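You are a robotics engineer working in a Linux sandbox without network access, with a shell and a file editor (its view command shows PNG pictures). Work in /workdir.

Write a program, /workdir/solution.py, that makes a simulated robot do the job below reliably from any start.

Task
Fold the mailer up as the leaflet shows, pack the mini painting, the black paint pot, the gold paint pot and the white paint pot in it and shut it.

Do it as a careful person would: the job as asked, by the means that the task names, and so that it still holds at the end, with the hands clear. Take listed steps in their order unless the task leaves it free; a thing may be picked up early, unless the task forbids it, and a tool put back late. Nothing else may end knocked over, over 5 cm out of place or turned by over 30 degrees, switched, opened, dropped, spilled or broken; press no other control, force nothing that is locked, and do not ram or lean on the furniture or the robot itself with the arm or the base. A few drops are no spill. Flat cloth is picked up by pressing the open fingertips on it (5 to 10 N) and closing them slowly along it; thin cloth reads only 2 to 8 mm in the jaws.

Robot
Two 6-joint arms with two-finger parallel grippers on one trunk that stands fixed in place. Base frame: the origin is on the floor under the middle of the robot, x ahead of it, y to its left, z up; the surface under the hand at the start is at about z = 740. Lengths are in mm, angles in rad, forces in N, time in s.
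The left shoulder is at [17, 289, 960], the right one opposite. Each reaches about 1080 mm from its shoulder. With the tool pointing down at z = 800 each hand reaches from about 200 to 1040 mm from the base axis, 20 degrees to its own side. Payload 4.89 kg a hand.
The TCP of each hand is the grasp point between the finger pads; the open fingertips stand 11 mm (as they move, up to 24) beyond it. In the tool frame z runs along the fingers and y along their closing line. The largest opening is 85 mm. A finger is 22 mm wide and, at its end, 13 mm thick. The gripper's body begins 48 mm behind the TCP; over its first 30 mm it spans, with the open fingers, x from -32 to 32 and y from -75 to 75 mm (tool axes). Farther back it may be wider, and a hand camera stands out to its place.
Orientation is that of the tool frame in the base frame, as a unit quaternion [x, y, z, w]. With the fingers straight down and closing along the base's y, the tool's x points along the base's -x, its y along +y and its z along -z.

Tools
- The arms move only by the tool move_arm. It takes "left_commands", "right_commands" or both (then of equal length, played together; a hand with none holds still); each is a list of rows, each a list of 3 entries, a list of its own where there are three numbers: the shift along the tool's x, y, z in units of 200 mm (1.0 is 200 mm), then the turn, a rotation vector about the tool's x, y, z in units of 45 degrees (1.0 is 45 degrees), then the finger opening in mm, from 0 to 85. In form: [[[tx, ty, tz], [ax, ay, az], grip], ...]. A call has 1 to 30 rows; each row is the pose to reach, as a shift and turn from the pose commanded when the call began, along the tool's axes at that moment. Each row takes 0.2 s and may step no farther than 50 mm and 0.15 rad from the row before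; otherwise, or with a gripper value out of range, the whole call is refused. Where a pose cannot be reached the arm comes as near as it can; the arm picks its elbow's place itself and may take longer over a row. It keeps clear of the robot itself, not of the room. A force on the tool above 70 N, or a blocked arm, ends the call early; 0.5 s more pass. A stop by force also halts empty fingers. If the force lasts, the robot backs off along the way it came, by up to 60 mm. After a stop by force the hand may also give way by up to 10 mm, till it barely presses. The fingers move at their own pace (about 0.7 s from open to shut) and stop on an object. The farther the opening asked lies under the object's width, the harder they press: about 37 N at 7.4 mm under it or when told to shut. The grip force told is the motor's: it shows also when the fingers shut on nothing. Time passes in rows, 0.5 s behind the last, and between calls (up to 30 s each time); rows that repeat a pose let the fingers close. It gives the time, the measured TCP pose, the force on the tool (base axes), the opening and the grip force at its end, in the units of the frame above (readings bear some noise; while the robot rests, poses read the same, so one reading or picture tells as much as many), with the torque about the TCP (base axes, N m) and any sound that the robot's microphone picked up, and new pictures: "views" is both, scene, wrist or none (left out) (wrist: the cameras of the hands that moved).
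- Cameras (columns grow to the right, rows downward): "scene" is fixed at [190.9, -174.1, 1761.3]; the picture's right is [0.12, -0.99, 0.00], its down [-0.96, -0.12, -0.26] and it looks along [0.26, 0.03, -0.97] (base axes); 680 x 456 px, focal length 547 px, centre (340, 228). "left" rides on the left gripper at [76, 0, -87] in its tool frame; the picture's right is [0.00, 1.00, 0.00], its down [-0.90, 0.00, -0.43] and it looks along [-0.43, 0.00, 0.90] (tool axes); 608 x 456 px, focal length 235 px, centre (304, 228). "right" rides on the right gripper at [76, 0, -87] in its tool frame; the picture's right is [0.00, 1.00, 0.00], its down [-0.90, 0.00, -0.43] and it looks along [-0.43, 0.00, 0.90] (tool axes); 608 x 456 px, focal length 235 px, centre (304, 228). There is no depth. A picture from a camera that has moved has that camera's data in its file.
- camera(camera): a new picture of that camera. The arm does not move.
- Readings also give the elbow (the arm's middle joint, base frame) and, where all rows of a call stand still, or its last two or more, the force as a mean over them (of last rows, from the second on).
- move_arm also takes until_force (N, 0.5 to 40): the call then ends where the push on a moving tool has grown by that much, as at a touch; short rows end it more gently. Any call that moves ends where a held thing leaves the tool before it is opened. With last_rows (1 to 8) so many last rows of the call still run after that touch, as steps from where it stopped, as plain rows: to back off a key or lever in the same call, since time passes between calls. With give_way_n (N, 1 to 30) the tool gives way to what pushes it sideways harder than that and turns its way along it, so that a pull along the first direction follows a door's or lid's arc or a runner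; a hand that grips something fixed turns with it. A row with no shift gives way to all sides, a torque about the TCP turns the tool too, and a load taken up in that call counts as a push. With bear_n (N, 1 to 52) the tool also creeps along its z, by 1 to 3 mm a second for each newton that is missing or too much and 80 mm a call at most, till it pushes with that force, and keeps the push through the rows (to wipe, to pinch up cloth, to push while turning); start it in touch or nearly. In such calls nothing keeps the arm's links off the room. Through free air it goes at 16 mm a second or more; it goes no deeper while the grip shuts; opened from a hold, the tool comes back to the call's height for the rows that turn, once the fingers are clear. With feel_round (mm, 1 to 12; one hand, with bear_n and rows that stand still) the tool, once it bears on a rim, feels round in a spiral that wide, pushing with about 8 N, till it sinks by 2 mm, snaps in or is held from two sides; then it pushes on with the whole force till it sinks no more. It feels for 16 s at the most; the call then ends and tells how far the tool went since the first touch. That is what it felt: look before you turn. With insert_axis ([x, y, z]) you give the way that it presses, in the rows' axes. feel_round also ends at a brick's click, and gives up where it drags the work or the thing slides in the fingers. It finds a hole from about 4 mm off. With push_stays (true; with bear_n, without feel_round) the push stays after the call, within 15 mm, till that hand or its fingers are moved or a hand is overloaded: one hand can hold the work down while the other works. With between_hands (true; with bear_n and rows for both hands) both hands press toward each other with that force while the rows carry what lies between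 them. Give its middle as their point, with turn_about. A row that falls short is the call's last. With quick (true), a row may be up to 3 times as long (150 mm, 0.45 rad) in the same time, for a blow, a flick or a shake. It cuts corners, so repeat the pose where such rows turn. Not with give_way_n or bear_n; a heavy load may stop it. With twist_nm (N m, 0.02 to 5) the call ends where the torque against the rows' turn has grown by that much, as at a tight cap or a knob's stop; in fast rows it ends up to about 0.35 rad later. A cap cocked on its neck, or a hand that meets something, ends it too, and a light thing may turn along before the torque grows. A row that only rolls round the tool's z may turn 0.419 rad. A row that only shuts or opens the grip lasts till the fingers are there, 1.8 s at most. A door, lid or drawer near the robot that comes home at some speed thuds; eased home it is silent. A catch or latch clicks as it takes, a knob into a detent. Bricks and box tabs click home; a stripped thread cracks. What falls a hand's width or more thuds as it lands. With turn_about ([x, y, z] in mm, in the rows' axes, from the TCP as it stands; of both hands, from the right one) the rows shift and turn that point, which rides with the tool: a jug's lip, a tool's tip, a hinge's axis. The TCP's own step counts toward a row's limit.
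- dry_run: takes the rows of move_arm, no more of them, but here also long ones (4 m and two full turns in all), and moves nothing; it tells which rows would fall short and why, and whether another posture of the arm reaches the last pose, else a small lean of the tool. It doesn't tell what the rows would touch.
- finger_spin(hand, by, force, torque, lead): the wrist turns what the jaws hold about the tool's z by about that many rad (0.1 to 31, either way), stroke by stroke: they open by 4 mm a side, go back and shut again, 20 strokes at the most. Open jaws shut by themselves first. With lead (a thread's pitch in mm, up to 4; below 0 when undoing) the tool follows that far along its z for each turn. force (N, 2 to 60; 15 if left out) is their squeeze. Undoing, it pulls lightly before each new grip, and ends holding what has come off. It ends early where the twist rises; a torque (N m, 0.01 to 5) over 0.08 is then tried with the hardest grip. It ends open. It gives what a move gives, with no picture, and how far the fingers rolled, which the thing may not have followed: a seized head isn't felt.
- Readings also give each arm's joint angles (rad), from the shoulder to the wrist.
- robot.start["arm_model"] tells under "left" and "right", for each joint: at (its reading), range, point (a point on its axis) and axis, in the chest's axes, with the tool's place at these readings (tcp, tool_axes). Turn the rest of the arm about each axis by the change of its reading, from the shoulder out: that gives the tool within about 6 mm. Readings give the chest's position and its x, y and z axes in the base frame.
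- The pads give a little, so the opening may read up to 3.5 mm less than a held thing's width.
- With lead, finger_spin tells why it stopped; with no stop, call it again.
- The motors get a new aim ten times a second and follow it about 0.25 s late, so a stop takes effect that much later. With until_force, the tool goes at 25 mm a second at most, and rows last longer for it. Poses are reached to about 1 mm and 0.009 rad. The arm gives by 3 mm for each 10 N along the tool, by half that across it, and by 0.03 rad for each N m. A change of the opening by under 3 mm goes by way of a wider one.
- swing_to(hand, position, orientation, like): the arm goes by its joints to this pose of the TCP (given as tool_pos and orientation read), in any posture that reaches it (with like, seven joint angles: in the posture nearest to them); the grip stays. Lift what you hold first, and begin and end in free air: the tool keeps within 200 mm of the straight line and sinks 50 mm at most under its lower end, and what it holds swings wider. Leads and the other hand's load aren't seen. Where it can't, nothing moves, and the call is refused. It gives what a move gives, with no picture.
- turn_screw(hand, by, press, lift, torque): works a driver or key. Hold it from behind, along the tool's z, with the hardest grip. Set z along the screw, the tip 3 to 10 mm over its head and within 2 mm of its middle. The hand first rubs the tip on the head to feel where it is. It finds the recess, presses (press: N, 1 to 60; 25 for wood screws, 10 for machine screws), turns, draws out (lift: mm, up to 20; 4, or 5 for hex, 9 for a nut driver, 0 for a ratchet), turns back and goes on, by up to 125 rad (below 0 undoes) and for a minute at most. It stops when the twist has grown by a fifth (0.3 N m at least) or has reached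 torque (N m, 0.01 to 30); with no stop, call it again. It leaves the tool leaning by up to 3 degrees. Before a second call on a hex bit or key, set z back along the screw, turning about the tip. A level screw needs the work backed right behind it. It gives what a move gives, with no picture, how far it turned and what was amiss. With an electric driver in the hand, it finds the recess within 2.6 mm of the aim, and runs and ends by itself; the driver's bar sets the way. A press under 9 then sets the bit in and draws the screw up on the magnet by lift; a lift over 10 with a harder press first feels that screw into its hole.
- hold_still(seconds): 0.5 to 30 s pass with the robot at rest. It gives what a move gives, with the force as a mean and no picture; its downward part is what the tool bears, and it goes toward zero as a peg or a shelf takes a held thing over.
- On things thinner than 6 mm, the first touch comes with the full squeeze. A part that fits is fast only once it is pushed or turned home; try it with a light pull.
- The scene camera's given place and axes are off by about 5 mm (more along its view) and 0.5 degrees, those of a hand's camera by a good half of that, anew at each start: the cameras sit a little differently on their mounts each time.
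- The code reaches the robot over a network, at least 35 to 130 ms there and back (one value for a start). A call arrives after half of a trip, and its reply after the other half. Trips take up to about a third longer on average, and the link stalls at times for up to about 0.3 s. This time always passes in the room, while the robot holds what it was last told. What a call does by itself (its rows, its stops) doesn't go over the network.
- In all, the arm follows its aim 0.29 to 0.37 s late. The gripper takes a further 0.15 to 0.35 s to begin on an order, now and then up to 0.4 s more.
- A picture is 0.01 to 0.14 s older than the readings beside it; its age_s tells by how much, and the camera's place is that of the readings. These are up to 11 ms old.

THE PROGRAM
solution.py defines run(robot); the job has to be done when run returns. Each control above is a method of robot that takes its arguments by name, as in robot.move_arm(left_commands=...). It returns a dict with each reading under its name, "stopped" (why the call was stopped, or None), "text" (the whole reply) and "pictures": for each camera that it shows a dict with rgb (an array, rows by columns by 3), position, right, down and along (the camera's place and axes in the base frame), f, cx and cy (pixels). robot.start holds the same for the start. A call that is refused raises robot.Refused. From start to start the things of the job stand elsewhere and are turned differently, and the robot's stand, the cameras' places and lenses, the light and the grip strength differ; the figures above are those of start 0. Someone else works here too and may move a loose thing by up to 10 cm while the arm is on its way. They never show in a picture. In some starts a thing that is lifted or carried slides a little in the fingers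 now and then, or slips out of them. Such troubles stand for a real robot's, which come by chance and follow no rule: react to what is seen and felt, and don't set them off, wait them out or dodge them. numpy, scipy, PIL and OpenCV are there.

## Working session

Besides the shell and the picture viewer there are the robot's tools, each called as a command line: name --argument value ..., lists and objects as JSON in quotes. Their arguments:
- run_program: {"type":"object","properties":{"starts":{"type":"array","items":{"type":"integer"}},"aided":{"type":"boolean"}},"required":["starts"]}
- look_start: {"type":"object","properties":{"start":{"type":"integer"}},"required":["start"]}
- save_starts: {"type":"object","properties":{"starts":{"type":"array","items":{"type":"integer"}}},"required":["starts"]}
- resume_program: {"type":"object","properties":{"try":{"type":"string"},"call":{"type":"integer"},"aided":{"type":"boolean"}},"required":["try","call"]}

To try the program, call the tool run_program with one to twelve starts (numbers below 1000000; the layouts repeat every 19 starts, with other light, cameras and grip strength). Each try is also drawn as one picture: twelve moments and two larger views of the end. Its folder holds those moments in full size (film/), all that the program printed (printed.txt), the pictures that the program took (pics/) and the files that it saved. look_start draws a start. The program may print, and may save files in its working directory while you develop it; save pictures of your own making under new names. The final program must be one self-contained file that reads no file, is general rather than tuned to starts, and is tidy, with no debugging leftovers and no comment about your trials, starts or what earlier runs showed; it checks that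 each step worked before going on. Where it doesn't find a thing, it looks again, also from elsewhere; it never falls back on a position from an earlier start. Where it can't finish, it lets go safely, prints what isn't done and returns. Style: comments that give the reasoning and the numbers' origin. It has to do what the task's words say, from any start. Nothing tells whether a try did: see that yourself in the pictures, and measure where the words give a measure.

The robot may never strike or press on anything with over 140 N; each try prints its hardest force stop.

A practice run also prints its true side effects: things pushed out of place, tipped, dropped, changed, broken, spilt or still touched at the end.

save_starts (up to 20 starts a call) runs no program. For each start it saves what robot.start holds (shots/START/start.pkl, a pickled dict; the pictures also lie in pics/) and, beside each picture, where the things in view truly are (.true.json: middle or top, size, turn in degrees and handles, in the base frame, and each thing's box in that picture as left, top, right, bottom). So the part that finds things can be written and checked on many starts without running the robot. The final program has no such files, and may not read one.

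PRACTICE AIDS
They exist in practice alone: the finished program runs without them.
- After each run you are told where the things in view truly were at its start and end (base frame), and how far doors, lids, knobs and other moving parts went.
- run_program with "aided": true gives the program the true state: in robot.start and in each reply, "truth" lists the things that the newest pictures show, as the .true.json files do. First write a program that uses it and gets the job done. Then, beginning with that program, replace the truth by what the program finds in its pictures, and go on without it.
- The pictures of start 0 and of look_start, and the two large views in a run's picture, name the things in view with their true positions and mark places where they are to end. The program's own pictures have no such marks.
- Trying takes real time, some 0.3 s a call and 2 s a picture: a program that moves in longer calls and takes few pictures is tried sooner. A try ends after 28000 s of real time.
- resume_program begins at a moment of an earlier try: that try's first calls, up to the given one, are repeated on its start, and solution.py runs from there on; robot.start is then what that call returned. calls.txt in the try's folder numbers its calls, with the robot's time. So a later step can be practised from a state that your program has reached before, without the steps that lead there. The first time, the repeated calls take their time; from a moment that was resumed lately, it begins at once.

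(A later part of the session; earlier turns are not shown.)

run_program --starts '[112,113,114,115,116,117,118,119,120,121,122,123]' --aided true

```text
start 112: the program ran to its end; ended at 785 s after 392 calls; force stops 0; side effects: none; picture: runs/054_start112/film.png
truly, at the start (base frame, mm): mailer middle [470.0, 204.0, 741.0], turned -58.0 degrees; mini painting middle [577.0, -155.0, 754.0], turned -5.0 degrees; mailer inside top [474.0, 207.0, 743.0], turned -58.0 degrees; black paint pot middle [474.0, -200.0, 758.0], turned -17.0 degrees; gold paint pot middle [486.0, -123.0, 758.0], turned -8.0 degrees; white paint pot middle [498.0, -46.0, 758.0], turned 1.0 degrees; mailer leaflet middle [778.0, -170.0, 873.0], turned -89.0 degrees; small goods board middle [536.0, -128.0, 743.0], turned -9.0 degrees; mailer back wall middle [537.0, 247.0, 741.0], turned to -0.0 degrees (shut 90.0, open 0.0); mailer left back ear middle [478.0, 339.0, 741.0], turned to 0.0 degrees (shut 90.0, open 0.0); mailer left outer wall middle [407.0, 305.0, 741.0], turned to -0.0 degrees (shut 90.0, open 0.0); mailer lid middle [603.0, 288.0, 741.0], turned to -0.0 degrees (shut 90.0, open 0.0); mailer left lid wing middle [550.0, 372.0, 741.0], turned to 0.0 degrees (shut 90.0, open 0.0); mailer left wall top middle [391.0, 331.0, 741.0], turned to -0.0 degrees (shut 90.0, open 0.0); mailer right inner wall middle [566.0, 53.0, 741.0], turned to -0.0 degrees (shut 90.0, open 0.0); mailer front wall middle [404.0, 162.0, 741.0], turned to 0.0 degrees (shut 90.0, open 0.0)
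truly, at the end (base frame, mm): mailer left wall top middle [499.0, 427.0, 797.0], turned to 90.4 degrees (shut 90.0, open 0.0); mailer right wall top middle [502.0, 252.0, 797.0], turned to 88.3 degrees (shut 90.0, open 0.0); mailer left lid wing middle [500.0, 418.0, 774.0], turned to 92.1 degrees (shut 90.0, open 0.0); mailer right lid wing middle [503.0, 261.0, 774.0], turned to 92.7 degrees (shut 90.0, open 0.0); mailer left outer wall middle [499.0, 431.0, 769.0], turned to 89.5 degrees (shut 90.0, open 0.0); mailer right outer wall middle [503.0, 248.0, 769.0], turned to 89.5 degrees (shut 90.0, open 0.0); mailer right inner wall middle [502.0, 256.0, 770.0], turned to 90.9 degrees (shut 90.0, open 0.0); mailer left inner wall middle [499.0, 423.0, 770.0], turned to 88.8 degrees (shut 90.0, open 0.0); mailer lid middle [501.0, 339.0, 794.0], turned to 91.3 degrees (shut 90.0, open 0.0); mailer front wall middle [449.0, 338.0, 769.0], turned to 89.0 degrees (shut 90.0, open 0.0); mailer tuck flap middle [452.0, 338.0, 768.0], turned to 88.3 degrees (shut 90.0, open 0.0); mailer back wall middle [551.0, 341.0, 769.0], turned to 91.4 degrees (shut 90.0, open 0.0); small goods board middle [536.0, -128.0, 743.0], turned -9.0 degrees
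truly, parts that move: mailer back wall turns from 90 (shut) to 0 (open) degrees: -0 at the start, -0 to 148.4 on the way, 91.4 at the end; mailer left back ear turns from 90 (shut) to 0 (open) degrees: 0 at the start, -28.5 to 166.4 on the way, 89.5 at the end; mailer left outer wall turns from 90 (shut) to 0 (open) degrees: -0 at the start, -0.2 to 90.8 on the way, 89.5 at the end; mailer lid turns from 90 (shut) to 0 (open) degrees: -0 at the start, -2.9 to 91.3 on the way, 91.3 at the end; mailer left lid wing turns from 90 (shut) to 0 (open) degrees: 0 at the start, 0 to 156.7 on the way, 92.1 at the end; mailer left wall top turns from 90 (shut) to 0 (open) degrees: -0 at the start, -0 to 97.8 on the way, 90.4 at the end; mailer right inner wall turns from 90 (shut) to 0 (open) degrees: -0 at the start, -0 to 102.6 on the way, 90.9 at the end; mailer front wall turns from 90 (shut) to 0 (open) degrees: 0 at the start, 0 to 145.3 on the way, 89 at the end
The mailer is folded, packed and shut.

start 113: the program ran to its end; ended at 784 s after 405 calls; force stops 0; side effects: none; picture: runs/054_start113/film.png
truly, at the start (base frame, mm): mailer middle [437.0, 237.0, 741.0], turned -59.0 degrees; mini painting middle [474.0, -228.0, 754.0], turned -109.0 degrees; mailer inside top [440.0, 239.0, 743.0], turned -59.0 degrees; black paint pot middle [455.0, -117.0, 758.0], turned -121.0 degrees; gold paint pot middle [527.0, -147.0, 758.0], turned -112.0 degrees; white paint pot middle [599.0, -177.0, 758.0], turned -103.0 degrees; mailer tuck flap middle [635.0, 354.0, 741.0], turned to -0.0 degrees (shut 90.0, open 0.0); mailer right lid wing middle [623.0, 231.0, 741.0], turned to 0.0 degrees (shut 90.0, open 0.0); mailer lid middle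 [572.0, 317.0, 741.0], turned to -0.0 degrees (shut 90.0, open 0.0); mailer back wall middle [505.0, 277.0, 741.0], turned to -0.0 degrees (shut 90.0, open 0.0); mailer right back ear middle [560.0, 182.0, 741.0], turned to 0.0 degrees (shut 90.0, open 0.0); mailer left lid wing middle [522.0, 403.0, 741.0], turned to 0.0 degrees (shut 90.0, open 0.0); mailer leaflet middle [782.0, -174.0, 873.0], turned -91.0 degrees; mailer left back ear middle [448.0, 371.0, 741.0], turned to 0.0 degrees (shut 90.0, open 0.0); mailer right outer wall middle [497.0, 135.0, 741.0], turned to -0.0 degrees (shut 90.0, open 0.0); mailer right wall top middle [513.0, 108.0, 741.0], turned to -0.0 degrees (shut 90.0, open 0.0)
truly, at the end (base frame, mm): mailer right wall top middle [501.0, 248.0, 797.0], turned to 87.2 degrees (shut 90.0, open 0.0); mailer left wall top middle [501.0, 423.0, 797.0], turned to 89.5 degrees (shut 90.0, open 0.0); mailer right lid wing middle [501.0, 256.0, 774.0], turned to 91.4 degrees (shut 90.0, open 0.0); mailer left lid wing middle [501.0, 414.0, 774.0], turned to 92.2 degrees (shut 90.0, open 0.0); mailer left outer wall middle [501.0, 427.0, 769.0], turned to 89.5 degrees (shut 90.0, open 0.0); mailer right outer wall middle [501.0, 244.0, 769.0], turned to 89.5 degrees (shut 90.0, open 0.0); mailer right inner wall middle [501.0, 252.0, 770.0], turned to 92.0 degrees (shut 90.0, open 0.0); mailer left inner wall middle [501.0, 419.0, 770.0], turned to 89.7 degrees (shut 90.0, open 0.0); mailer lid middle [501.0, 336.0, 794.0], turned to 91.3 degrees (shut 90.0, open 0.0); mailer front wall middle [449.0, 336.0, 769.0], turned to 89.0 degrees (shut 90.0, open 0.0); mailer tuck flap middle [452.0, 336.0, 768.0], turned to 88.3 degrees (shut 90.0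, open 0.0); mailer back wall middle [551.0, 335.0, 769.0], turned to 91.4 degrees (shut 90.0, open 0.0)
truly, parts that move: mailer tuck flap turns from 90 (shut) to 0 (open) degrees: -0 at the start, -0 to 115.1 on the way, 88.3 at the end; mailer right lid wing turns from 90 (shut) to 0 (open) degrees: 0 at the start, 0 to 155.5 on the way, 91.4 at the end; mailer lid turns from 90 (shut) to 0 (open) degrees: -0 at the start, -0 to 91.3 on the way, 91.3 at the end; mailer back wall turns from 90 (shut) to 0 (open) degrees: -0 at the start, -0 to 148.4 on the way, 91.4 at the end; mailer right back ear turns from 90 (shut) to 0 (open) degrees: 0 at the start, -12.6 to 164.2 on the way, 89.4 at the end; mailer left lid wing turns from 90 (shut) to 0 (open) degrees: 0 at the start, 0 to 157 on the way, 92.2 at the end; mailer left back ear turns from 90 (shut) to 0 (open) degrees: 0 at the start, -28.4 to 164 on the way, 89.4 at the end; mailer right outer wall turns from 90 (shut) to 0 (open) degrees: -0 at the start, -0 to 90.8 on the way, 89.5 at the end
Setback: the mini painting has moved.
The mailer is folded, packed and shut.

start 114: the program ran to its end; ended at 789 s after 399 calls; force stops 0; side effects: none; picture: runs/054_start114/film.png
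truly, at the start (base frame, mm): mailer middle [518.0, 117.0, 741.0], turned -112.0 degrees; mini painting middle [540.0, -307.0, 754.0], turned -49.0 degrees; mailer inside top [522.0, 115.0, 743.0], turned -112.0 degrees; black paint pot middle [434.0, -268.0, 758.0], turned -61.0 degrees; gold paint pot middle [496.0, -221.0, 758.0], turned -52.0 degrees; white paint pot middle [558.0, -173.0, 758.0], turned -43.0 degrees; mailer left back ear middle [631.0, 190.0, 741.0], turned to 0.0 degrees (shut 90.0, open 0.0); mailer back wall middle [592.0, 88.0, 741.0], turned to -0.0 degrees (shut 90.0, open 0.0); mailer left outer wall middle [562.0, 227.0, 741.0], turned to -0.0 degrees (shut 90.0, open 0.0); mailer left wall top middle [574.0, 256.0, 741.0], turned to -0.0 degrees (shut 90.0, open 0.0); mailer left lid wing middle [701.0, 151.0, 741.0], turned to 0.0 degrees (shut 90.0, open 0.0); mailer lid middle [664.0, 59.0, 741.0], turned to -0.0 degrees (shut 90.0, open 0.0); mailer left inner wall middle [585.0, 283.0, 741.0], turned to -0.0 degrees (shut 90.0, open 0.0); small goods board middle [528.0, -259.0, 743.0], turned -53.0 degrees; mailer left front ear middle [487.0, 248.0, 741.0], turned to -0.0 degrees (shut 90.0, open 0.0); mailer front wall middle [445.0, 146.0, 741.0], turned to 0.0 degrees (shut 90.0, open 0.0)
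truly, at the end (base frame, mm): mailer left wall top middle [505.0, 427.0, 796.0], turned to 91.3 degrees (shut 90.0, open 0.0); mailer right wall top middle [507.0, 252.0, 797.0], turned to 88.4 degrees (shut 90.0, open 0.0); mailer left lid wing middle [506.0, 418.0, 774.0], turned to 91.9 degrees (shut 90.0, open 0.0); mailer right lid wing middle [508.0, 261.0, 774.0], turned to 92.2 degrees (shut 90.0, open 0.0); mailer left outer wall middle [505.0, 431.0, 769.0], turned to 89.5 degrees (shut 90.0, open 0.0); mailer right outer wall middle [507.0, 249.0, 769.0], turned to 89.5 degrees (shut 90.0, open 0.0); mailer right inner wall middle [507.0, 256.0, 770.0], turned to 90.9 degrees (shut 90.0, open 0.0); mailer left inner wall middle [505.0, 423.0, 770.0], turned to 87.9 degrees (shut 90.0, open 0.0); mailer lid middle [506.0, 340.0, 794.0], turned to 91.3 degrees (shut 90.0, open 0.0); mailer front wall middle [454.0, 339.0, 769.0], turned to 89.0 degrees (shut 90.0, open 0.0); mailer tuck flap middle [457.0, 339.0, 768.0], turned to 88.3 degrees (shut 90.0, open 0.0); mailer back wall middle [557.0, 340.0, 769.0], turned to 91.4 degrees (shut 90.0, open 0.0)
truly, parts that move: mailer left back ear turns from 90 (shut) to 0 (open) degrees: 0 at the start, -29.6 to 166.2 on the way, 89.4 at the end; mailer back wall turns from 90 (shut) to 0 (open) degrees: -0 at the start, -0.1 to 148.7 on the way, 91.4 at the end; mailer left outer wall turns from 90 (shut) to 0 (open) degrees: -0 at the start, -0.2 to 90.7 on the way, 89.5 at the end; mailer left wall top turns from 90 (shut) to 0 (open) degrees: -0 at the start, -0 to 97.5 on the way, 91.3 at the end; mailer left lid wing turns from 90 (shut) to 0 (open) degrees: 0 at the start, 0 to 156.1 on the way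, 91.9 at the end; mailer lid turns from 90 (shut) to 0 (open) degrees: -0 at the start, -0 to 91.3 on the way, 91.3 at the end; mailer left inner wall turns from 90 (shut) to 0 (open) degrees: -0 at the start, -0 to 100.9 on the way, 87.9 at the end; mailer left front ear turns from 90 (shut) to 0 (open) degrees: -0 at the start, -12 to 165.4 on the way, 89.4 at the end
The mailer is folded, packed and shut.

start 115: the program ran to its end; ended at 834 s after 428 calls; force stops 0; side effects: none; picture: runs/054_start115/film.png
truly, at the start (base frame, mm): mailer middle [579.0, 161.0, 741.0], turned -60.0 degrees; mini painting middle [497.0, -165.0, 754.0], turned -7.0 degrees; mailer inside top [583.0, 164.0, 743.0], turned -60.0 degrees; black paint pot middle [392.0, -206.0, 758.0], turned -19.0 degrees; gold paint pot middle [407.0, -129.0, 758.0], turned -10.0 degrees; white paint pot middle [422.0, -53.0, 758.0], turned -1.0 degrees; mailer leaflet middle [727.0, -283.0, 873.0], turned -84.0 degrees; mailer back wall middle [648.0, 201.0, 741.0], turned to -0.0 degrees (shut 90.0, open 0.0); mailer lid middle [715.0, 240.0, 741.0], turned to -0.0 degrees (shut 90.0, open 0.0); mailer left back ear middle [591.0, 295.0, 741.0], turned to 0.0 degrees (shut 90.0, open 0.0); mailer left lid wing middle [665.0, 326.0, 741.0], turned to 0.0 degrees (shut 90.0, open 0.0); mailer right back ear middle [702.0, 105.0, 741.0], turned to 0.0 degrees (shut 90.0, open 0.0); mailer right lid wing middle [765.0, 154.0, 741.0], turned to 0.0 degrees (shut 90.0, open 0.0); mailer left outer wall middle [520.0, 264.0, 741.0], turned to -0.0 degrees (shut 90.0, open 0.0); mailer right outer wall middle [639.0, 59.0, 741.0], turned to -0.0 degrees (shut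 90.0, open 0.0); mailer tuck flap middle [778.0, 277.0, 741.0], turned to -0.0 degrees (shut 90.0, open 0.0)
truly, at the end (base frame, mm): mailer left wall top middle [507.0, 427.0, 796.0], turned to 91.1 degrees (shut 90.0, open 0.0); mailer right wall top middle [510.0, 251.0, 797.0], turned to 88.4 degrees (shut 90.0, open 0.0); mailer left lid wing middle [508.0, 418.0, 774.0], turned to 91.4 degrees (shut 90.0, open 0.0); mailer right lid wing middle [511.0, 260.0, 774.0], turned to 91.2 degrees (shut 90.0, open 0.0); mailer left outer wall middle [507.0, 430.0, 769.0], turned to 89.5 degrees (shut 90.0, open 0.0); mailer right outer wall middle [510.0, 248.0, 769.0], turned to 89.5 degrees (shut 90.0, open 0.0); mailer left inner wall middle [507.0, 423.0, 770.0], turned to 88.1 degrees (shut 90.0, open 0.0); mailer right inner wall middle [510.0, 255.0, 770.0], turned to 90.9 degrees (shut 90.0, open 0.0); mailer lid middle [509.0, 339.0, 794.0], turned to 91.3 degrees (shut 90.0, open 0.0); mailer front wall middle [457.0, 338.0, 769.0], turned to 89.0 degrees (shut 90.0, open 0.0); mailer tuck flap middle [460.0, 338.0, 768.0], turned to 88.3 degrees (shut 90.0, open 0.0); mailer back wall middle [560.0, 340.0, 769.0], turned to 91.4 degrees (shut 90.0, open 0.0); small goods board middle [457.0, -137.0, 743.0], turned -11.0 degrees
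truly, parts that move: mailer back wall turns from 90 (shut) to 0 (open) degrees: -0 at the start, -0.1 to 149.7 on the way, 91.4 at the end; mailer lid turns from 90 (shut) to 0 (open) degrees: -0 at the start, -0 to 91.3 on the way, 91.3 at the end; mailer left back ear turns from 90 (shut) to 0 (open) degrees: 0 at the start, -34 to 165.8 on the way, 89.4 at the end; mailer left lid wing turns from 90 (shut) to 0 (open) degrees: 0 at the start, 0 to 156.8 on the way, 91.4 at the end; mailer right back ear turns from 90 (shut) to 0 (open) degrees: 0 at the start, -15.1 to 165 on the way, 89.4 at the end; mailer right lid wing turns from 90 (shut) to 0 (open) degrees: 0 at the start, 0 to 155.6 on the way, 91.2 at the end; mailer left outer wall turns from 90 (shut) to 0 (open) degrees: -0 at the start, -0.2 to 90.7 on the way, 89.5 at the end; mailer right outer wall turns from 90 (shut) to 0 (open) degrees: -0 at the start, -0 to 90.7 on the way, 89.5 at the end
Setback: the inner wall did not come down beside the outer one.
Setback: the black paint pot has moved.
The mailer is folded, packed and shut.

start 116: the program ran to its end; ended at 807 s after 409 calls; force stops 0; side effects: none; picture: runs/054_start116/film.png
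truly, at the start (base frame, mm): mailer middle [474.0, 134.0, 741.0], turned -70.0 degrees; mini painting middle [570.0, -275.0, 754.0], turned -71.0 degrees; mailer inside top [478.0, 135.0, 743.0], turned -70.0 degrees; black paint pot middle [488.0, -198.0, 758.0], turned -83.0 degrees; gold paint pot middle [564.0, -179.0, 758.0], turned -74.0 degrees; white paint pot middle [639.0, -159.0, 758.0], turned -65.0 degrees; mailer lid middle [621.0, 187.0, 741.0], turned to -0.0 degrees (shut 90.0, open 0.0); mailer back wall middle [549.0, 161.0, 741.0], turned to -0.0 degrees (shut 90.0, open 0.0); mailer right lid wing middle [656.0, 94.0, 741.0], turned to 0.0 degrees (shut 90.0, open 0.0); mailer right back ear middle [584.0, 57.0, 741.0], turned to 0.0 degrees (shut 90.0, open 0.0); mailer tuck flap middle [691.0, 212.0, 741.0], turned to -0.0 degrees (shut 90.0, open 0.0); mailer right outer wall middle [514.0, 22.0, 741.0], turned to -0.0 degrees (shut 90.0, open 0.0); mailer left lid wing middle [588.0, 281.0, 741.0], turned to 0.0 degrees (shut 90.0, open 0.0); small goods board middle [578.0, -227.0, 743.0], turned -75.0 degrees; mailer left back ear middle [510.0, 264.0, 741.0], turned to 0.0 degrees (shut 90.0, open 0.0); mailer right wall top middle [525.0, -7.0, 741.0], turned to -0.0 degrees (shut 90.0, open 0.0)
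truly, at the end (base frame, mm): mailer right wall top middle [498.0, 248.0, 797.0], turned to 87.7 degrees (shut 90.0, open 0.0); mailer left wall top middle [499.0, 423.0, 797.0], turned to 88.1 degrees (shut 90.0, open 0.0); mailer right lid wing middle [499.0, 257.0, 774.0], turned to 92.5 degrees (shut 90.0, open 0.0); mailer right outer wall middle [498.0, 245.0, 769.0], turned to 89.5 degrees (shut 90.0, open 0.0); mailer left lid wing middle [500.0, 414.0, 774.0], turned to 93.0 degrees (shut 90.0, open 0.0); mailer right inner wall middle [498.0, 252.0, 770.0], turned to 91.6 degrees (shut 90.0, open 0.0); mailer left outer wall middle [499.0, 427.0, 769.0], turned to 89.5 degrees (shut 90.0, open 0.0); mailer left inner wall middle [499.0, 420.0, 770.0], turned to 91.2 degrees (shut 90.0, open 0.0); mailer lid middle [499.0, 336.0, 794.0], turned to 91.3 degrees (shut 90.0, open 0.0); mailer front wall middle [447.0, 336.0, 769.0], turned to 89.0 degrees (shut 90.0, open 0.0); mailer tuck flap middle [450.0, 336.0, 768.0], turned to 88.2 degrees (shut 90.0, open 0.0); mailer back wall middle [549.0, 336.0, 769.0], turned to 91.4 degrees (shut 90.0, open 0.0)
truly, parts that move: mailer lid turns from 90 (shut) to 0 (open) degrees: -0 at the start, -2.7 to 91.3 on the way, 91.3 at the end; mailer back wall turns from 90 (shut) to 0 (open) degrees: -0 at the start, -0 to 148.1 on the way, 91.4 at the end; mailer right lid wing turns from 90 (shut) to 0 (open) degrees: 0 at the start, 0 to 157.4 on the way, 92.5 at the end; mailer right back ear turns from 90 (shut) to 0 (open) degrees: 0 at the start, -12 to 164.3 on the way, 89.4 at the end; mailer tuck flap turns from 90 (shut) to 0 (open) degrees: -0 at the start, -0 to 115.4 on the way, 88.2 at the end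; mailer right outer wall turns from 90 (shut) to 0 (open) degrees: -0 at the start, -0 to 90.8 on the way, 89.5 at the end; mailer left lid wing turns from 90 (shut) to 0 (open) degrees: 0 at the start, 0 to 158.2 on the way, 93 at the end; mailer left back ear turns from 90 (shut) to 0 (open) degrees: 0 at the start, -27.8 to 165.7 on the way, 89.4 at the end
Setback: stopped in row 15 (right hand): the held thing left the tool; the commanded pose is now the measured one.
The mailer is folded, packed and shut.

start 117: the program ran to its end; ended at 792 s after 399 calls; force stops 0; side effects: none; picture: runs/054_start117/film.png
truly, at the start (base frame, mm): mailer middle [463.0, 204.0, 741.0], turned -80.0 degrees; mini painting middle [501.0, -254.0, 754.0], turned -53.0 degrees; mailer inside top [467.0, 204.0, 743.0], turned -80.0 degrees; black paint pot middle [398.0, -208.0, 758.0], turned -65.0 degrees; gold paint pot middle [464.0, -165.0, 758.0], turned -56.0 degrees; white paint pot middle [529.0, -122.0, 758.0], turned -47.0 degrees; mailer leaflet middle [793.0, -171.0, 873.0], turned -93.0 degrees; small goods board middle [493.0, -206.0, 743.0], turned -57.0 degrees; mailer back wall middle [541.0, 217.0, 741.0], turned to -0.0 degrees (shut 90.0, open 0.0); mailer left back ear middle [521.0, 325.0, 741.0], turned to 0.0 degrees (shut 90.0, open 0.0); mailer lid middle [617.0, 229.0, 741.0], turned to -0.0 degrees (shut 90.0, open 0.0); mailer left outer wall middle [443.0, 321.0, 741.0], turned to -0.0 degrees (shut 90.0, open 0.0); mailer right back ear middle [558.0, 108.0, 741.0], turned to 0.0 degrees (shut 90.0, open 0.0); mailer front wall middle [385.0, 191.0, 741.0], turned to 0.0 degrees (shut 90.0, open 0.0); mailer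 left lid wing middle [601.0, 328.0, 741.0], turned to 0.0 degrees (shut 90.0, open 0.0); mailer right outer wall middle [483.0, 87.0, 741.0], turned to -0.0 degrees (shut 90.0, open 0.0)
truly, at the end (base frame, mm): mailer left wall top middle [496.0, 430.0, 796.0], turned to 92.1 degrees (shut 90.0, open 0.0); mailer right wall top middle [498.0, 254.0, 797.0], turned to 89.2 degrees (shut 90.0, open 0.0); mailer left lid wing middle [497.0, 421.0, 774.0], turned to 91.9 degrees (shut 90.0, open 0.0); mailer right lid wing middle [499.0, 263.0, 774.0], turned to 92.7 degrees (shut 90.0, open 0.0); mailer left outer wall middle [496.0, 433.0, 769.0], turned to 89.5 degrees (shut 90.0, open 0.0); mailer right outer wall middle [498.0, 251.0, 769.0], turned to 89.5 degrees (shut 90.0, open 0.0); mailer left inner wall middle [496.0, 426.0, 770.0], turned to 87.1 degrees (shut 90.0, open 0.0); mailer right inner wall middle [498.0, 258.0, 770.0], turned to 90.0 degrees (shut 90.0, open 0.0); mailer lid middle [497.0, 342.0, 794.0], turned to 91.3 degrees (shut 90.0, open 0.0); mailer front wall middle [445.0, 341.0, 769.0], turned to 89.0 degrees (shut 90.0, open 0.0); mailer tuck flap middle [448.0, 341.0, 768.0], turned to 88.3 degrees (shut 90.0, open 0.0); mailer back wall middle [548.0, 343.0, 769.0], turned to 91.4 degrees (shut 90.0, open 0.0)
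truly, parts that move: mailer back wall turns from 90 (shut) to 0 (open) degrees: -0 at the start, -0.1 to 148.2 on the way, 91.4 at the end; mailer left back ear turns from 90 (shut) to 0 (open) degrees: 0 at the start, -27.8 to 163.7 on the way, 89.4 at the end; mailer lid turns from 90 (shut) to 0 (open) degrees: -0 at the start, -2.7 to 91.3 on the way, 91.3 at the end; mailer left outer wall turns from 90 (shut) to 0 (open) degrees: -0 at the start, -0.2 to 90.7 on the way, 89.5 at the end; mailer right back ear turns from 90 (shut) to 0 (open) degrees: 0 at the start, -12.2 to 165.6 on the way, 89.4 at the end; mailer front wall turns from 90 (shut) to 0 (open) degrees: 0 at the start, 0 to 142.2 on the way, 89 at the end; mailer left lid wing turns from 90 (shut) to 0 (open) degrees: 0 at the start, 0 to 156.3 on the way, 91.9 at the end; mailer right outer wall turns from 90 (shut) to 0 (open) degrees: -0 at the start, -0 to 90.8 on the way, 89.5 at the end
The mailer is folded, packed and shut.

start 118: the program ran to its end; ended at 805 s after 399 calls; force stops 0; side effects: none; picture: runs/054_start118/film.png
truly, at the start (base frame, mm): mailer middle [423.0, 306.0, 741.0], turned -108.0 degrees; mini painting middle [483.0, -173.0, 754.0], turned 169.0 degrees; mailer inside top [426.0, 305.0, 743.0], turned -108.0 degrees; black paint pot middle [590.0, -139.0, 758.0], turned 157.0 degrees; gold paint pot middle [570.0, -215.0, 758.0], turned 166.0 degrees; white paint pot middle [550.0, -290.0, 758.0], turned 175.0 degrees; mailer right lid wing middle [540.0, 162.0, 741.0], turned to 0.0 degrees (shut 90.0, open 0.0); mailer right back ear middle [462.0, 177.0, 741.0], turned to 0.0 degrees (shut 90.0, open 0.0); mailer lid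 middle [571.0, 257.0, 741.0], turned to -0.0 degrees (shut 90.0, open 0.0); mailer back wall middle [498.0, 281.0, 741.0], turned to -0.0 degrees (shut 90.0, open 0.0); mailer tuck flap middle [641.0, 234.0, 741.0], turned to -0.0 degrees (shut 90.0, open 0.0); mailer right outer wall middle [385.0, 193.0, 741.0], turned to -0.0 degrees (shut 90.0, open 0.0); mailer right wall top middle [376.0, 164.0, 741.0], turned to -0.0 degrees (shut 90.0, open 0.0); small goods board middle [521.0, -204.0, 743.0], turned 165.0 degrees; mailer right inner wall middle [366.0, 136.0, 741.0], turned to -0.0 degrees (shut 90.0, open 0.0); mailer left lid wing middle [603.0, 351.0, 741.0], turned to 0.0 degrees (shut 90.0, open 0.0)
truly, at the end (base frame, mm): mailer right wall top middle [500.0, 251.0, 797.0], turned to 82.5 degrees (shut 90.0, open 0.0); mailer left wall top middle [500.0, 427.0, 797.0], turned to 83.2 degrees (shut 90.0, open 0.0); mailer right lid wing middle [501.0, 260.0, 774.0], turned to 92.5 degrees (shut 90.0, open 0.0); mailer left lid wing middle [500.0, 417.0, 774.0], turned to 92.8 degrees (shut 90.0, open 0.0); mailer left outer wall middle [499.0, 430.0, 769.0], turned to 89.5 degrees (shut 90.0, open 0.0); mailer right outer wall middle [500.0, 248.0, 769.0], turned to 89.5 degrees (shut 90.0, open 0.0); mailer right inner wall middle [500.0, 255.0, 771.0], turned to 96.7 degrees (shut 90.0, open 0.0); mailer left inner wall middle [500.0, 423.0, 771.0], turned to 96.0 degrees (shut 90.0, open 0.0); mailer lid middle [500.0, 339.0, 794.0], turned to 91.3 degrees (shut 90.0, open 0.0); mailer front wall middle [448.0, 339.0, 769.0], turned to 89.0 degrees (shut 90.0, open 0.0); mailer tuck flap middle [451.0, 339.0, 768.0], turned to 88.3 degrees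 (shut 90.0, open 0.0); mailer back wall middle [551.0, 339.0, 769.0], turned to 91.4 degrees (shut 90.0, open 0.0); mailer leaflet middle [788.0, -50.0, 873.0], turned -92.0 degrees
truly, parts that move: mailer right lid wing turns from 90 (shut) to 0 (open) degrees: 0 at the start, 0 to 157.4 on the way, 92.5 at the end; mailer right back ear turns from 90 (shut) to 0 (open) degrees: 0 at the start, -12.1 to 165.6 on the way, 89.7 at the end; mailer lid turns from 90 (shut) to 0 (open) degrees: -0 at the start, -0 to 91.3 on the way, 91.3 at the end; mailer back wall turns from 90 (shut) to 0 (open) degrees: -0 at the start, -0 to 148.3 on the way, 91.4 at the end; mailer tuck flap turns from 90 (shut) to 0 (open) degrees: -0 at the start, -0 to 116.3 on the way, 88.3 at the end; mailer right outer wall turns from 90 (shut) to 0 (open) degrees: -0 at the start, -0 to 90.8 on the way, 89.5 at the end; mailer right wall top turns from 90 (shut) to 0 (open) degrees: -0 at the start, -0 to 88.4 on the way, 82.5 at the end; mailer right inner wall turns from 90 (shut) to 0 (open) degrees: -0 at the start, -0 to 101.6 on the way, 96.7 at the end
The mailer is folded, packed and shut.

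start 119: the program ran to its end; ended at 788 s after 400 calls; force stops 0; side effects: none; picture: runs/054_start119/film.png
truly, at the start (base frame, mm): mailer middle [538.0, 280.0, 741.0], turned -94.0 degrees; mini painting middle [596.0, -216.0, 754.0], turned -137.0 degrees; mailer inside top [542.0, 280.0, 743.0], turned -94.0 degrees; black paint pot middle [633.0, -110.0, 758.0], turned -149.0 degrees; gold paint pot middle [682.0, -170.0, 758.0], turned -140.0 degrees; white paint pot middle [731.0, -231.0, 758.0], turned -131.0 degrees; mailer back wall middle [617.0, 275.0, 741.0], turned to -0.0 degrees (shut 90.0, open 0.0); mailer lid middle [694.0, 271.0, 741.0], turned to -0.0 degrees (shut 90.0, open 0.0); mailer left back ear middle [622.0, 385.0, 741.0], turned to 0.0 degrees (shut 90.0, open 0.0); mailer right back ear middle [608.0, 166.0, 741.0], turned to 0.0 degrees (shut 90.0, open 0.0); mailer left lid wing middle [700.0, 370.0, 741.0], turned to 0.0 degrees (shut 90.0, open 0.0); mailer right lid wing middle [688.0, 171.0, 741.0], turned to 0.0 degrees (shut 90.0, open 0.0); mailer tuck flap middle [767.0, 266.0, 741.0], turned to -0.0 degrees (shut 90.0, open 0.0); mailer left outer wall middle [545.0, 399.0, 741.0], turned to -0.0 degrees (shut 90.0, open 0.0); mailer right outer wall middle [530.0, 162.0, 741.0], turned to -0.0 degrees (shut 90.0, open 0.0); mailer front wall middle [459.0, 285.0, 741.0], turned to -0.0 degrees (shut 90.0, open 0.0)
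truly, at the end (base frame, mm): mailer right wall top middle [553.0, 249.0, 797.0], turned to 85.4 degrees (shut 90.0, open 0.0); mailer left wall top middle [557.0, 424.0, 797.0], turned to 85.8 degrees (shut 90.0, open 0.0); mailer right lid wing middle [554.0, 258.0, 774.0], turned to 91.6 degrees (shut 90.0, open 0.0); mailer left lid wing middle [557.0, 416.0, 774.0], turned to 91.4 degrees (shut 90.0, open 0.0); mailer right outer wall middle [553.0, 246.0, 769.0], turned to 89.5 degrees (shut 90.0, open 0.0); mailer right inner wall middle [553.0, 253.0, 770.0], turned to 93.9 degrees (shut 90.0, open 0.0); mailer left outer wall middle [557.0, 428.0, 769.0], turned to 89.5 degrees (shut 90.0, open 0.0); mailer left inner wall middle [557.0, 421.0, 770.0], turned to 93.4 degrees (shut 90.0, open 0.0); mailer lid middle [555.0, 337.0, 794.0], turned to 91.3 degrees (shut 90.0, open 0.0); mailer front wall middle [503.0, 338.0, 769.0], turned to 88.9 degrees (shut 90.0, open 0.0); mailer tuck flap middle [506.0, 338.0, 768.0], turned to 88.3 degrees (shut 90.0, open 0.0); mailer back wall middle [606.0, 336.0, 769.0], turned to 91.4 degrees (shut 90.0, open 0.0)
truly, parts that move: mailer back wall turns from 90 (shut) to 0 (open) degrees: -0 at the start, -0.1 to 148.2 on the way, 91.4 at the end; mailer lid turns from 90 (shut) to 0 (open) degrees: -0 at the start, -0 to 91.3 on the way, 91.3 at the end; mailer left back ear turns from 90 (shut) to 0 (open) degrees: 0 at the start, -27.8 to 164.4 on the way, 89.4 at the end; mailer right back ear turns from 90 (shut) to 0 (open) degrees: 0 at the start, -12.1 to 162.9 on the way, 90.1 at the end; mailer left lid wing turns from 90 (shut) to 0 (open) degrees: 0 at the start, 0 to 155.5 on the way, 91.4 at the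 end; mailer right lid wing turns from 90 (shut) to 0 (open) degrees: 0 at the start, 0 to 156.3 on the way, 91.6 at the end; mailer tuck flap turns from 90 (shut) to 0 (open) degrees: -0 at the start, -0 to 117.4 on the way, 88.3 at the end; mailer left outer wall turns from 90 (shut) to 0 (open) degrees: -0 at the start, -0.7 to 90.7 on the way, 89.5 at the end
The mailer is folded, packed and shut.

start 120: the program ran to its end; ended at 818 s after 428 calls; force stops 0; side effects: none; picture: runs/054_start120/film.png
truly, at the start (base frame, mm): mailer middle [423.0, 220.0, 741.0], turned -60.0 degrees; mini painting middle [389.0, -158.0, 754.0], turned -162.0 degrees; mailer inside top [426.0, 222.0, 743.0], turned -60.0 degrees; black paint pot middle [468.0, -77.0, 758.0], turned -174.0 degrees; gold paint pot middle [486.0, -153.0, 758.0], turned -165.0 degrees; white paint pot middle [504.0, -229.0, 758.0], turned -156.0 degrees; mailer lid middle [558.0, 298.0, 741.0], turned to -0.0 degrees (shut 90.0, open 0.0); mailer back wall middle [491.0, 260.0, 741.0], turned to -0.0 degrees (shut 90.0, open 0.0); mailer tuck flap middle [622.0, 335.0, 741.0], turned to -0.0 degrees (shut 90.0, open 0.0); mailer left lid wing middle [509.0, 385.0, 741.0], turned to 0.0 degrees (shut 90.0, open 0.0); mailer right lid wing middle [608.0, 212.0, 741.0], turned to 0.0 degrees (shut 90.0, open 0.0); mailer left back ear middle [435.0, 354.0, 741.0], turned to 0.0 degrees (shut 90.0, open 0.0); mailer right back ear middle [545.0, 164.0, 741.0], turned to 0.0 degrees (shut 90.0, open 0.0); mailer left outer wall middle [364.0, 323.0, 741.0], turned to -0.0 degrees (shut 90.0, open 0.0); mailer right outer wall middle [482.0, 117.0, 741.0], turned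 to -0.0 degrees (shut 90.0, open 0.0); mailer left wall top middle [348.0, 350.0, 741.0], turned to -0.0 degrees (shut 90.0, open 0.0)
truly, at the end (base frame, mm): mailer left wall top middle [509.0, 427.0, 797.0], turned to 83.1 degrees (shut 90.0, open 0.0); mailer right wall top middle [510.0, 251.0, 797.0], turned to 86.5 degrees (shut 90.0, open 0.0); mailer left lid wing middle [510.0, 418.0, 774.0], turned to 92.2 degrees (shut 90.0, open 0.0); mailer right lid wing middle [510.0, 260.0, 774.0], turned to 91.2 degrees (shut 90.0, open 0.0); mailer left outer wall middle [509.0, 430.0, 769.0], turned to 89.5 degrees (shut 90.0, open 0.0); mailer left inner wall middle [509.0, 423.0, 771.0], turned to 96.1 degrees (shut 90.0, open 0.0); mailer right outer wall middle [510.0, 248.0, 769.0], turned to 89.5 degrees (shut 90.0, open 0.0); mailer right inner wall middle [510.0, 255.0, 770.0], turned to 92.8 degrees (shut 90.0, open 0.0); mailer lid middle [510.0, 339.0, 794.0], turned to 91.3 degrees (shut 90.0, open 0.0); mailer front wall middle [457.0, 339.0, 769.0], turned to 89.0 degrees (shut 90.0, open 0.0); mailer tuck flap middle [460.0, 339.0, 768.0], turned to 88.3 degrees (shut 90.0, open 0.0); mailer back wall middle [560.0, 339.0, 769.0], turned to 91.4 degrees (shut 90.0, open 0.0); mailer leaflet middle [753.0, -77.0, 873.0], turned -84.0 degrees; small goods board middle [438.0, -167.0, 743.0], turned -166.0 degrees
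truly, parts that move: mailer lid turns from 90 (shut) to 0 (open) degrees: -0 at the start, -0 to 91.3 on the way, 91.3 at the end; mailer back wall turns from 90 (shut) to 0 (open) degrees: -0 at the start, -0.1 to 149.2 on the way, 91.4 at the end; mailer tuck flap turns from 90 (shut) to 0 (open) degrees: -0 at the start, -0 to 117.9 on the way, 88.3 at the end; mailer left lid wing turns from 90 (shut) to 0 (open) degrees: 0 at the start, 0 to 156.7 on the way, 92.2 at the end; mailer right lid wing turns from 90 (shut) to 0 (open) degrees: 0 at the start, 0 to 155.7 on the way, 91.2 at the end; mailer left back ear turns from 90 (shut) to 0 (open) degrees: 0 at the start, -31.6 to 165.6 on the way, 89.4 at the end; mailer right back ear turns from 90 (shut) to 0 (open) degrees: 0 at the start, -14 to 165 on the way, 89.4 at the end; mailer left outer wall turns from 90 (shut) to 0 (open) degrees: -0 at the start, -0.2 to 90.8 on the way, 89.5 at the end
Setback: stopped in row 8 (right hand): the held thing left the tool; the commanded pose is now the measured one.
The mailer is folded, packed and shut.

start 121: the program ran to its end; ended at 759 s after 399 calls; force stops 0; side effects: none; picture: runs/054_start121/film.png
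truly, at the start (base frame, mm): mailer middle [456.0, 247.0, 741.0], turned -58.0 degrees; mini painting middle [533.0, -238.0, 754.0], turned -27.0 degrees; mailer inside top [459.0, 249.0, 743.0], turned -58.0 degrees; black paint pot middle [421.0, -242.0, 758.0], turned -39.0 degrees; gold paint pot middle [461.0, -175.0, 758.0], turned -30.0 degrees; white paint pot middle [501.0, -107.0, 758.0], turned -21.0 degrees; mailer right lid wing middle [642.0, 247.0, 741.0], turned to 0.0 degrees (shut 90.0, open 0.0); mailer tuck flap middle [650.0, 370.0, 741.0], turned to -0.0 degrees (shut 90.0, open 0.0); mailer lid middle [588.0, 331.0, 741.0], turned to -0.0 degrees (shut 90.0, open 0.0); mailer right back ear middle [580.0, 196.0, 741.0], turned to 0.0 degrees (shut 90.0, open 0.0); mailer back wall middle [523.0, 289.0, 741.0], turned to -0.0 degrees (shut 90.0, open 0.0); mailer leaflet middle [780.0, -97.0, 873.0], turned -92.0 degrees; small goods board middle [505.0, -198.0, 743.0], turned -31.0 degrees; mailer left lid wing middle [535.0, 415.0, 741.0], turned to 0.0 degrees (shut 90.0, open 0.0); mailer right outer wall middle [519.0, 147.0, 741.0], turned to -0.0 degrees (shut 90.0, open 0.0); mailer left back ear middle [462.0, 381.0, 741.0], turned to 0.0 degrees (shut 90.0, open 0.0)
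truly, at the end (base frame, mm): mailer left wall top middle [508.0, 432.0, 797.0], turned to 84.8 degrees (shut 90.0, open 0.0); mailer right wall top middle [510.0, 257.0, 797.0], turned to 82.5 degrees (shut 90.0, open 0.0); mailer left lid wing middle [508.0, 424.0, 774.0], turned to 92.0 degrees (shut 90.0, open 0.0); mailer left outer wall middle [508.0, 436.0, 769.0], turned to 89.5 degrees (shut 90.0, open 0.0); mailer left inner wall middle [508.0, 429.0, 770.0], turned to 94.4 degrees (shut 90.0, open 0.0); mailer right lid wing middle [511.0, 266.0, 774.0], turned to 91.9 degrees (shut 90.0, open 0.0); mailer right outer wall middle [510.0, 254.0, 769.0], turned to 89.6 degrees (shut 90.0, open 0.0); mailer right inner wall middle [510.0, 261.0, 771.0], turned to 96.7 degrees (shut 90.0, open 0.0); mailer lid middle [509.0, 345.0, 794.0], turned to 91.3 degrees (shut 90.0, open 0.0); mailer front wall middle [457.0, 344.0, 769.0], turned to 89.0 degrees (shut 90.0, open 0.0); mailer tuck flap middle [460.0, 344.0, 768.0], turned to 88.3 degrees (shut 90.0, open 0.0); mailer back wall middle [560.0, 346.0, 769.0], turned to 91.4 degrees (shut 90.0, open 0.0)
truly, parts that move: mailer right lid wing turns from 90 (shut) to 0 (open) degrees: 0 at the start, 0 to 156.4 on the way, 91.9 at the end; mailer tuck flap turns from 90 (shut) to 0 (open) degrees: -0 at the start, -0 to 118.8 on the way, 88.3 at the end; mailer lid turns from 90 (shut) to 0 (open) degrees: -0 at the start, -0 to 91.3 on the way, 91.3 at the end; mailer right back ear turns from 90 (shut) to 0 (open) degrees: 0 at the start, -13.1 to 165.3 on the way, 90 at the end; mailer back wall turns from 90 (shut) to 0 (open) degrees: -0 at the start, -0.1 to 148.8 on the way, 91.4 at the end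; mailer left lid wing turns from 90 (shut) to 0 (open) degrees: 0 at the start, 0 to 156.5 on the way, 92 at the end; mailer right outer wall turns from 90 (shut) to 0 (open) degrees: -0 at the start, -0 to 90.7 on the way, 89.6 at the end; mailer left back ear turns from 90 (shut) to 0 (open) degrees: 0 at the start, -30 to 164.5 on the way, 89.4 at the end
The mailer is folded, packed and shut.

start 122: the program ran to its end; ended at 788 s after 394 calls; force stops 0; side effects: none; picture: runs/054_start122/film.png
truly, at the start (base frame, mm): mailer middle [447.0, 303.0, 741.0], turned -114.0 degrees; mini painting middle [492.0, -113.0, 754.0], turned -102.0 degrees; mailer inside top [450.0, 302.0, 743.0], turned -114.0 degrees; black paint pot middle [460.0, -5.0, 758.0], turned -114.0 degrees; gold paint pot middle [535.0, -26.0, 758.0], turned -105.0 degrees; white paint pot middle [610.0, -47.0, 758.0], turned -96.0 degrees; mailer left inner wall middle [519.0, 467.0, 741.0], turned to -0.0 degrees (shut 90.0, open 0.0); mailer left wall top middle [507.0, 440.0, 741.0], turned to -0.0 degrees (shut 90.0, open 0.0); mailer left outer wall middle [495.0, 412.0, 741.0], turned to -0.0 degrees (shut 90.0, open 0.0); mailer left back ear middle [562.0, 372.0, 741.0], turned to 0.0 degrees (shut 90.0, open 0.0); mailer left front ear middle [420.0, 435.0, 741.0], turned to -0.0 degrees (shut 90.0, open 0.0); mailer left lid wing middle [631.0, 331.0, 741.0], turned to 0.0 degrees (shut 90.0, open 0.0); mailer back wall middle [519.0, 271.0, 741.0], turned to -0.0 degrees (shut 90.0, open 0.0); mailer front wall middle [375.0, 335.0, 741.0], turned to 0.0 degrees (shut 90.0, open 0.0); mailer leaflet middle [795.0, -105.0, 873.0], turned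 -90.0 degrees; mailer lid middle [590.0, 240.0, 741.0], turned to -0.0 degrees (shut 90.0, open 0.0)
truly, at the end (base frame, mm): mailer left wall top middle [500.0, 426.0, 797.0], turned to 88.9 degrees (shut 90.0, open 0.0); mailer right wall top middle [501.0, 251.0, 797.0], turned to 89.6 degrees (shut 90.0, open 0.0); mailer right lid wing middle [501.0, 260.0, 774.0], turned to 92.0 degrees (shut 90.0, open 0.0); mailer left lid wing middle [501.0, 417.0, 774.0], turned to 92.4 degrees (shut 90.0, open 0.0); mailer right outer wall middle [501.0, 247.0, 769.0], turned to 89.5 degrees (shut 90.0, open 0.0); mailer left outer wall middle [500.0, 429.0, 769.0], turned to 89.5 degrees (shut 90.0, open 0.0); mailer left inner wall middle [500.0, 422.0, 770.0], turned to 90.3 degrees (shut 90.0, open 0.0); mailer right inner wall middle [500.0, 254.0, 770.0], turned to 89.6 degrees (shut 90.0, open 0.0); mailer lid middle [500.0, 338.0, 794.0], turned to 91.3 degrees (shut 90.0, open 0.0); mailer front wall middle [448.0, 338.0, 769.0], turned to 89.0 degrees (shut 90.0, open 0.0); mailer back wall middle [551.0, 339.0, 769.0], turned to 91.4 degrees (shut 90.0, open 0.0); small goods board middle [523.0, -75.0, 743.0], turned -106.0 degrees
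truly, parts that move: mailer left inner wall turns from 90 (shut) to 0 (open) degrees: -0 at the start, -0 to 99.6 on the way, 90.3 at the end; mailer left wall top turns from 90 (shut) to 0 (open) degrees: -0 at the start, -0 to 98 on the way, 88.9 at the end; mailer left outer wall turns from 90 (shut) to 0 (open) degrees: -0 at the start, -0.2 to 90.7 on the way, 89.5 at the end; mailer left back ear turns from 90 (shut) to 0 (open) degrees: 0 at the start, -29.9 to 164.6 on the way, 89.4 at the end; mailer left front ear turns from 90 (shut) to 0 (open) degrees: -0 at the start, -7.2 to 166.3 on the way, 89.4 at the end; mailer left lid wing turns from 90 (shut) to 0 (open) degrees: 0 at the start, 0 to 156.9 on the way, 92.4 at the end; mailer back wall turns from 90 (shut) to 0 (open) degrees: -0 at the start, -0 to 148.8 on the way, 91.4 at the end; mailer front wall turns from 90 (shut) to 0 (open) degrees: 0 at the start, 0 to 138.2 on the way, 89 at the end
The mailer is folded, packed and shut.

start 123: the program ran to its end; ended at 832 s after 421 calls; force stops 0; side effects: none; picture: runs/054_start123/film.png
truly, at the start (base frame, mm): mailer middle [458.0, 197.0, 741.0], turned -91.0 degrees; mini painting middle [491.0, -204.0, 754.0], turned -130.0 degrees; mailer inside top [462.0, 197.0, 743.0], turned -91.0 degrees; black paint pot middle [514.0, -94.0, 758.0], turned -142.0 degrees; gold paint pot middle [570.0, -148.0, 758.0], turned -133.0 degrees; white paint pot middle [626.0, -202.0, 758.0], turned -124.0 degrees; mailer left lid wing middle [616.0, 295.0, 741.0], turned to 0.0 degrees (shut 90.0, open 0.0); mailer lid middle [614.0, 195.0, 741.0], turned to -0.0 degrees (shut 90.0, open 0.0); mailer left back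 ear middle [537.0, 306.0, 741.0], turned to 0.0 degrees (shut 90.0, open 0.0); mailer tuck flap middle [688.0, 194.0, 741.0], turned to -0.0 degrees (shut 90.0, open 0.0); mailer back wall middle [537.0, 196.0, 741.0], turned to -0.0 degrees (shut 90.0, open 0.0); mailer right lid wing middle [613.0, 96.0, 741.0], turned to 0.0 degrees (shut 90.0, open 0.0); mailer left outer wall middle [459.0, 316.0, 741.0], turned to -0.0 degrees (shut 90.0, open 0.0); mailer left wall top middle [460.0, 347.0, 741.0], turned to -0.0 degrees (shut 90.0, open 0.0); mailer right back ear middle [534.0, 87.0, 741.0], turned to 0.0 degrees (shut 90.0, open 0.0); mailer left inner wall middle [460.0, 377.0, 741.0], turned to -0.0 degrees (shut 90.0, open 0.0)
truly, at the end (base frame, mm): mailer right wall top middle [502.0, 252.0, 797.0], turned to 85.7 degrees (shut 90.0, open 0.0); mailer left wall top middle [499.0, 428.0, 797.0], turned to 88.3 degrees (shut 90.0, open 0.0); mailer right lid wing middle [503.0, 261.0, 774.0], turned to 92.3 degrees (shut 90.0, open 0.0); mailer left lid wing middle [499.0, 419.0, 774.0], turned to 91.8 degrees (shut 90.0, open 0.0); mailer left outer wall middle [498.0, 431.0, 769.0], turned to 89.5 degrees (shut 90.0, open 0.0); mailer right outer wall middle [502.0, 249.0, 769.0], turned to 89.5 degrees (shut 90.0, open 0.0); mailer right inner wall middle [502.0, 256.0, 770.0], turned to 93.5 degrees (shut 90.0, open 0.0); mailer left inner wall middle [499.0, 424.0, 770.0], turned to 91.0 degrees (shut 90.0, open 0.0); mailer lid middle [501.0, 340.0, 794.0], turned to 91.3 degrees (shut 90.0, open 0.0); mailer front wall middle [448.0, 339.0, 769.0], turned to 89.0 degrees (shut 90.0, open 0.0); mailer tuck flap middle [451.0, 339.0, 768.0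], turned to 88.3 degrees (shut 90.0, open 0.0); mailer back wall middle [551.0, 341.0, 769.0], turned to 91.4 degrees (shut 90.0, open 0.0)
truly, parts that move: mailer left lid wing turns from 90 (shut) to 0 (open) degrees: 0 at the start, 0 to 156.1 on the way, 91.8 at the end; mailer lid turns from 90 (shut) to 0 (open) degrees: -0 at the start, -1.2 to 91.3 on the way, 91.3 at the end; mailer left back ear turns from 90 (shut) to 0 (open) degrees: 0 at the start, -27.8 to 163.8 on the way, 89.4 at the end; mailer tuck flap turns from 90 (shut) to 0 (open) degrees: -0 at the start, -0 to 113.2 on the way, 88.3 at the end; mailer back wall turns from 90 (shut) to 0 (open) degrees: -0 at the start, -0 to 148.1 on the way, 91.4 at the end; mailer right lid wing turns from 90 (shut) to 0 (open) degrees: 0 at the start, 0 to 157.2 on the way, 92.3 at the end; mailer left outer wall turns from 90 (shut) to 0 (open) degrees: -0 at the start, -0.2 to 90.7 on the way, 89.5 at the end; mailer left wall top turns from 90 (shut) to 0 (open) degrees: -0 at the start, -0 to 96.2 on the way, 88.3 at the end
Setback: stopped in row 15 (right hand): the held thing left the tool; the commanded pose is now the measured one.
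Setback: the fingers landed on something beside the black paint pot.
The mailer is folded, packed and shut.
```

```bash
cd /workdir; python3 dev/margins.py $(ls runs | grep start123 | tail -1 | cut -d_ -f1)
```

```text
112  (0.73, 'look_in:1298<hunt') (38, 'press:819') cl0.92m pi0.82b lo0.9b  [-37 -18 11] [-42 28 15] [18 30 15] [ 38 -20 15]
113 {'transfer mini': 2} (0.74, 'look:784<repeat') (39, 'press:819') cl0.95m pi0.94g lo0.9m ['mini:pick'] [-38 -19 11] [-41 30 15] [20 29 15] [ 38 -18 15]
      SEE 4 calibrate:901<_cal True [0.97, 0.65, 0.97, 0.97, 0.95]  err[-4.5 -0.9] -0.1 WRONG
      PRINT Setback: the mini painting has moved.
114  (0.75, 'look_in:1298<hunt') (38, 'press:819') cl0.95m pi0.91b lo0.87b  [-38 -17 11] [-42 28 15] [19 26 15] [ 38 -20 15]
115 {'roll_in -1': 2, 'transfer blac': 2} (0.79, 'look_in:1298<hunt') (42, 'press:819') cl0.96m pi0.86b lo0.83b ['blac:pick'] [-37 -18 12] [-40 30 15] [19 30 15] [ 39 -19 15]
      PRINT Setback: the inner wall did not come down beside the outer one.
      PRINT Setback: the black paint pot has moved.
116 {'transfer blac': 2} (0.84, 'put_in:1366<transfer') (39, 'press:819') cl0.93m pi0.87b lo0.85b  [-37 -18 12] [-41 29 15] [20 30 15] [ 38 -20 15]
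      PRINT Setback: stopped in row 15 (right hand): the held thing left the tool; the commanded pose is now the measured one.
      SPOT 40 gold pick [515.3  62.3   6. ] err[-4.6  1.   0. ] WRONG
117  (0.76, 'calibrate:901<_cal') (41, 'press:819') cl0.98m pi0.93b lo0.9b  [-38 -17 12] [-42 28 15] [18 28 15] [ 38 -21 15]
      SEE 4 calibrate:901<_cal True [0.76, 0.75, 0.53, 0.63, 0.61, 0.61, 0.61, 0.45, 0.28]  err[-1.7  6.6] -1.6 WRONG
118  (0.69, 'look:784<repeat') (41, 'press:819') cl0.93m pi0.92b lo0.91m  [-38 -17 11] [-41 28 15] [18 28 15] [ 38 -19 15]
119  (0.81, 'look_in:1298<hunt') (41, 'press:819') cl0.95m pi0.9b lo0.83m  [-37 -17 11] [-42 29 15] [20 28 15] [ 39 -19 15]
120 {'transfer blac': 2} (0.75, 'put_in:1366<transfer') (39, 'press:819') cl0.96m pi0.92m lo0.92m ['blac:look_in', 'blac:look_in', 'blac:look_in'] [-37 -16 12] [-42 29 15] [19 27 15] [ 38 -18 15]
      PRINT Setback: stopped in row 8 (right hand): the held thing left the tool; the commanded pose is now the measured one.
121  (0.71, 'glance<fold_wing') (41, 'press:812') cl0.93m pi0.92m lo0.91b  [-36 -19 12] [-43 28 15] [18 29 15] [ 39 -20 15]
122  (0.79, 'look_in:1298<hunt') (38, 'press:819') cl0.93m pi0.93m lo0.9m  [-37 -18 11] [-41 29 15] [19 28 15] [ 38 -19 15]
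123 {'transfer mini': 2, 'transfer blac': 2} (0.82, 'put_in:1366<transfer') (39, 'press:819') cl0.93m pi0.85b lo0.88m  [-38 -17 11] [-42 30 15] [18 28 15] [ 37 -19 15]
      PRINT Setback: stopped in row 15 (right hand): the held thing left the tool; the commanded pose is now the measured one.
      PRINT Setback: the fingers landed on something beside the black paint pot.
```

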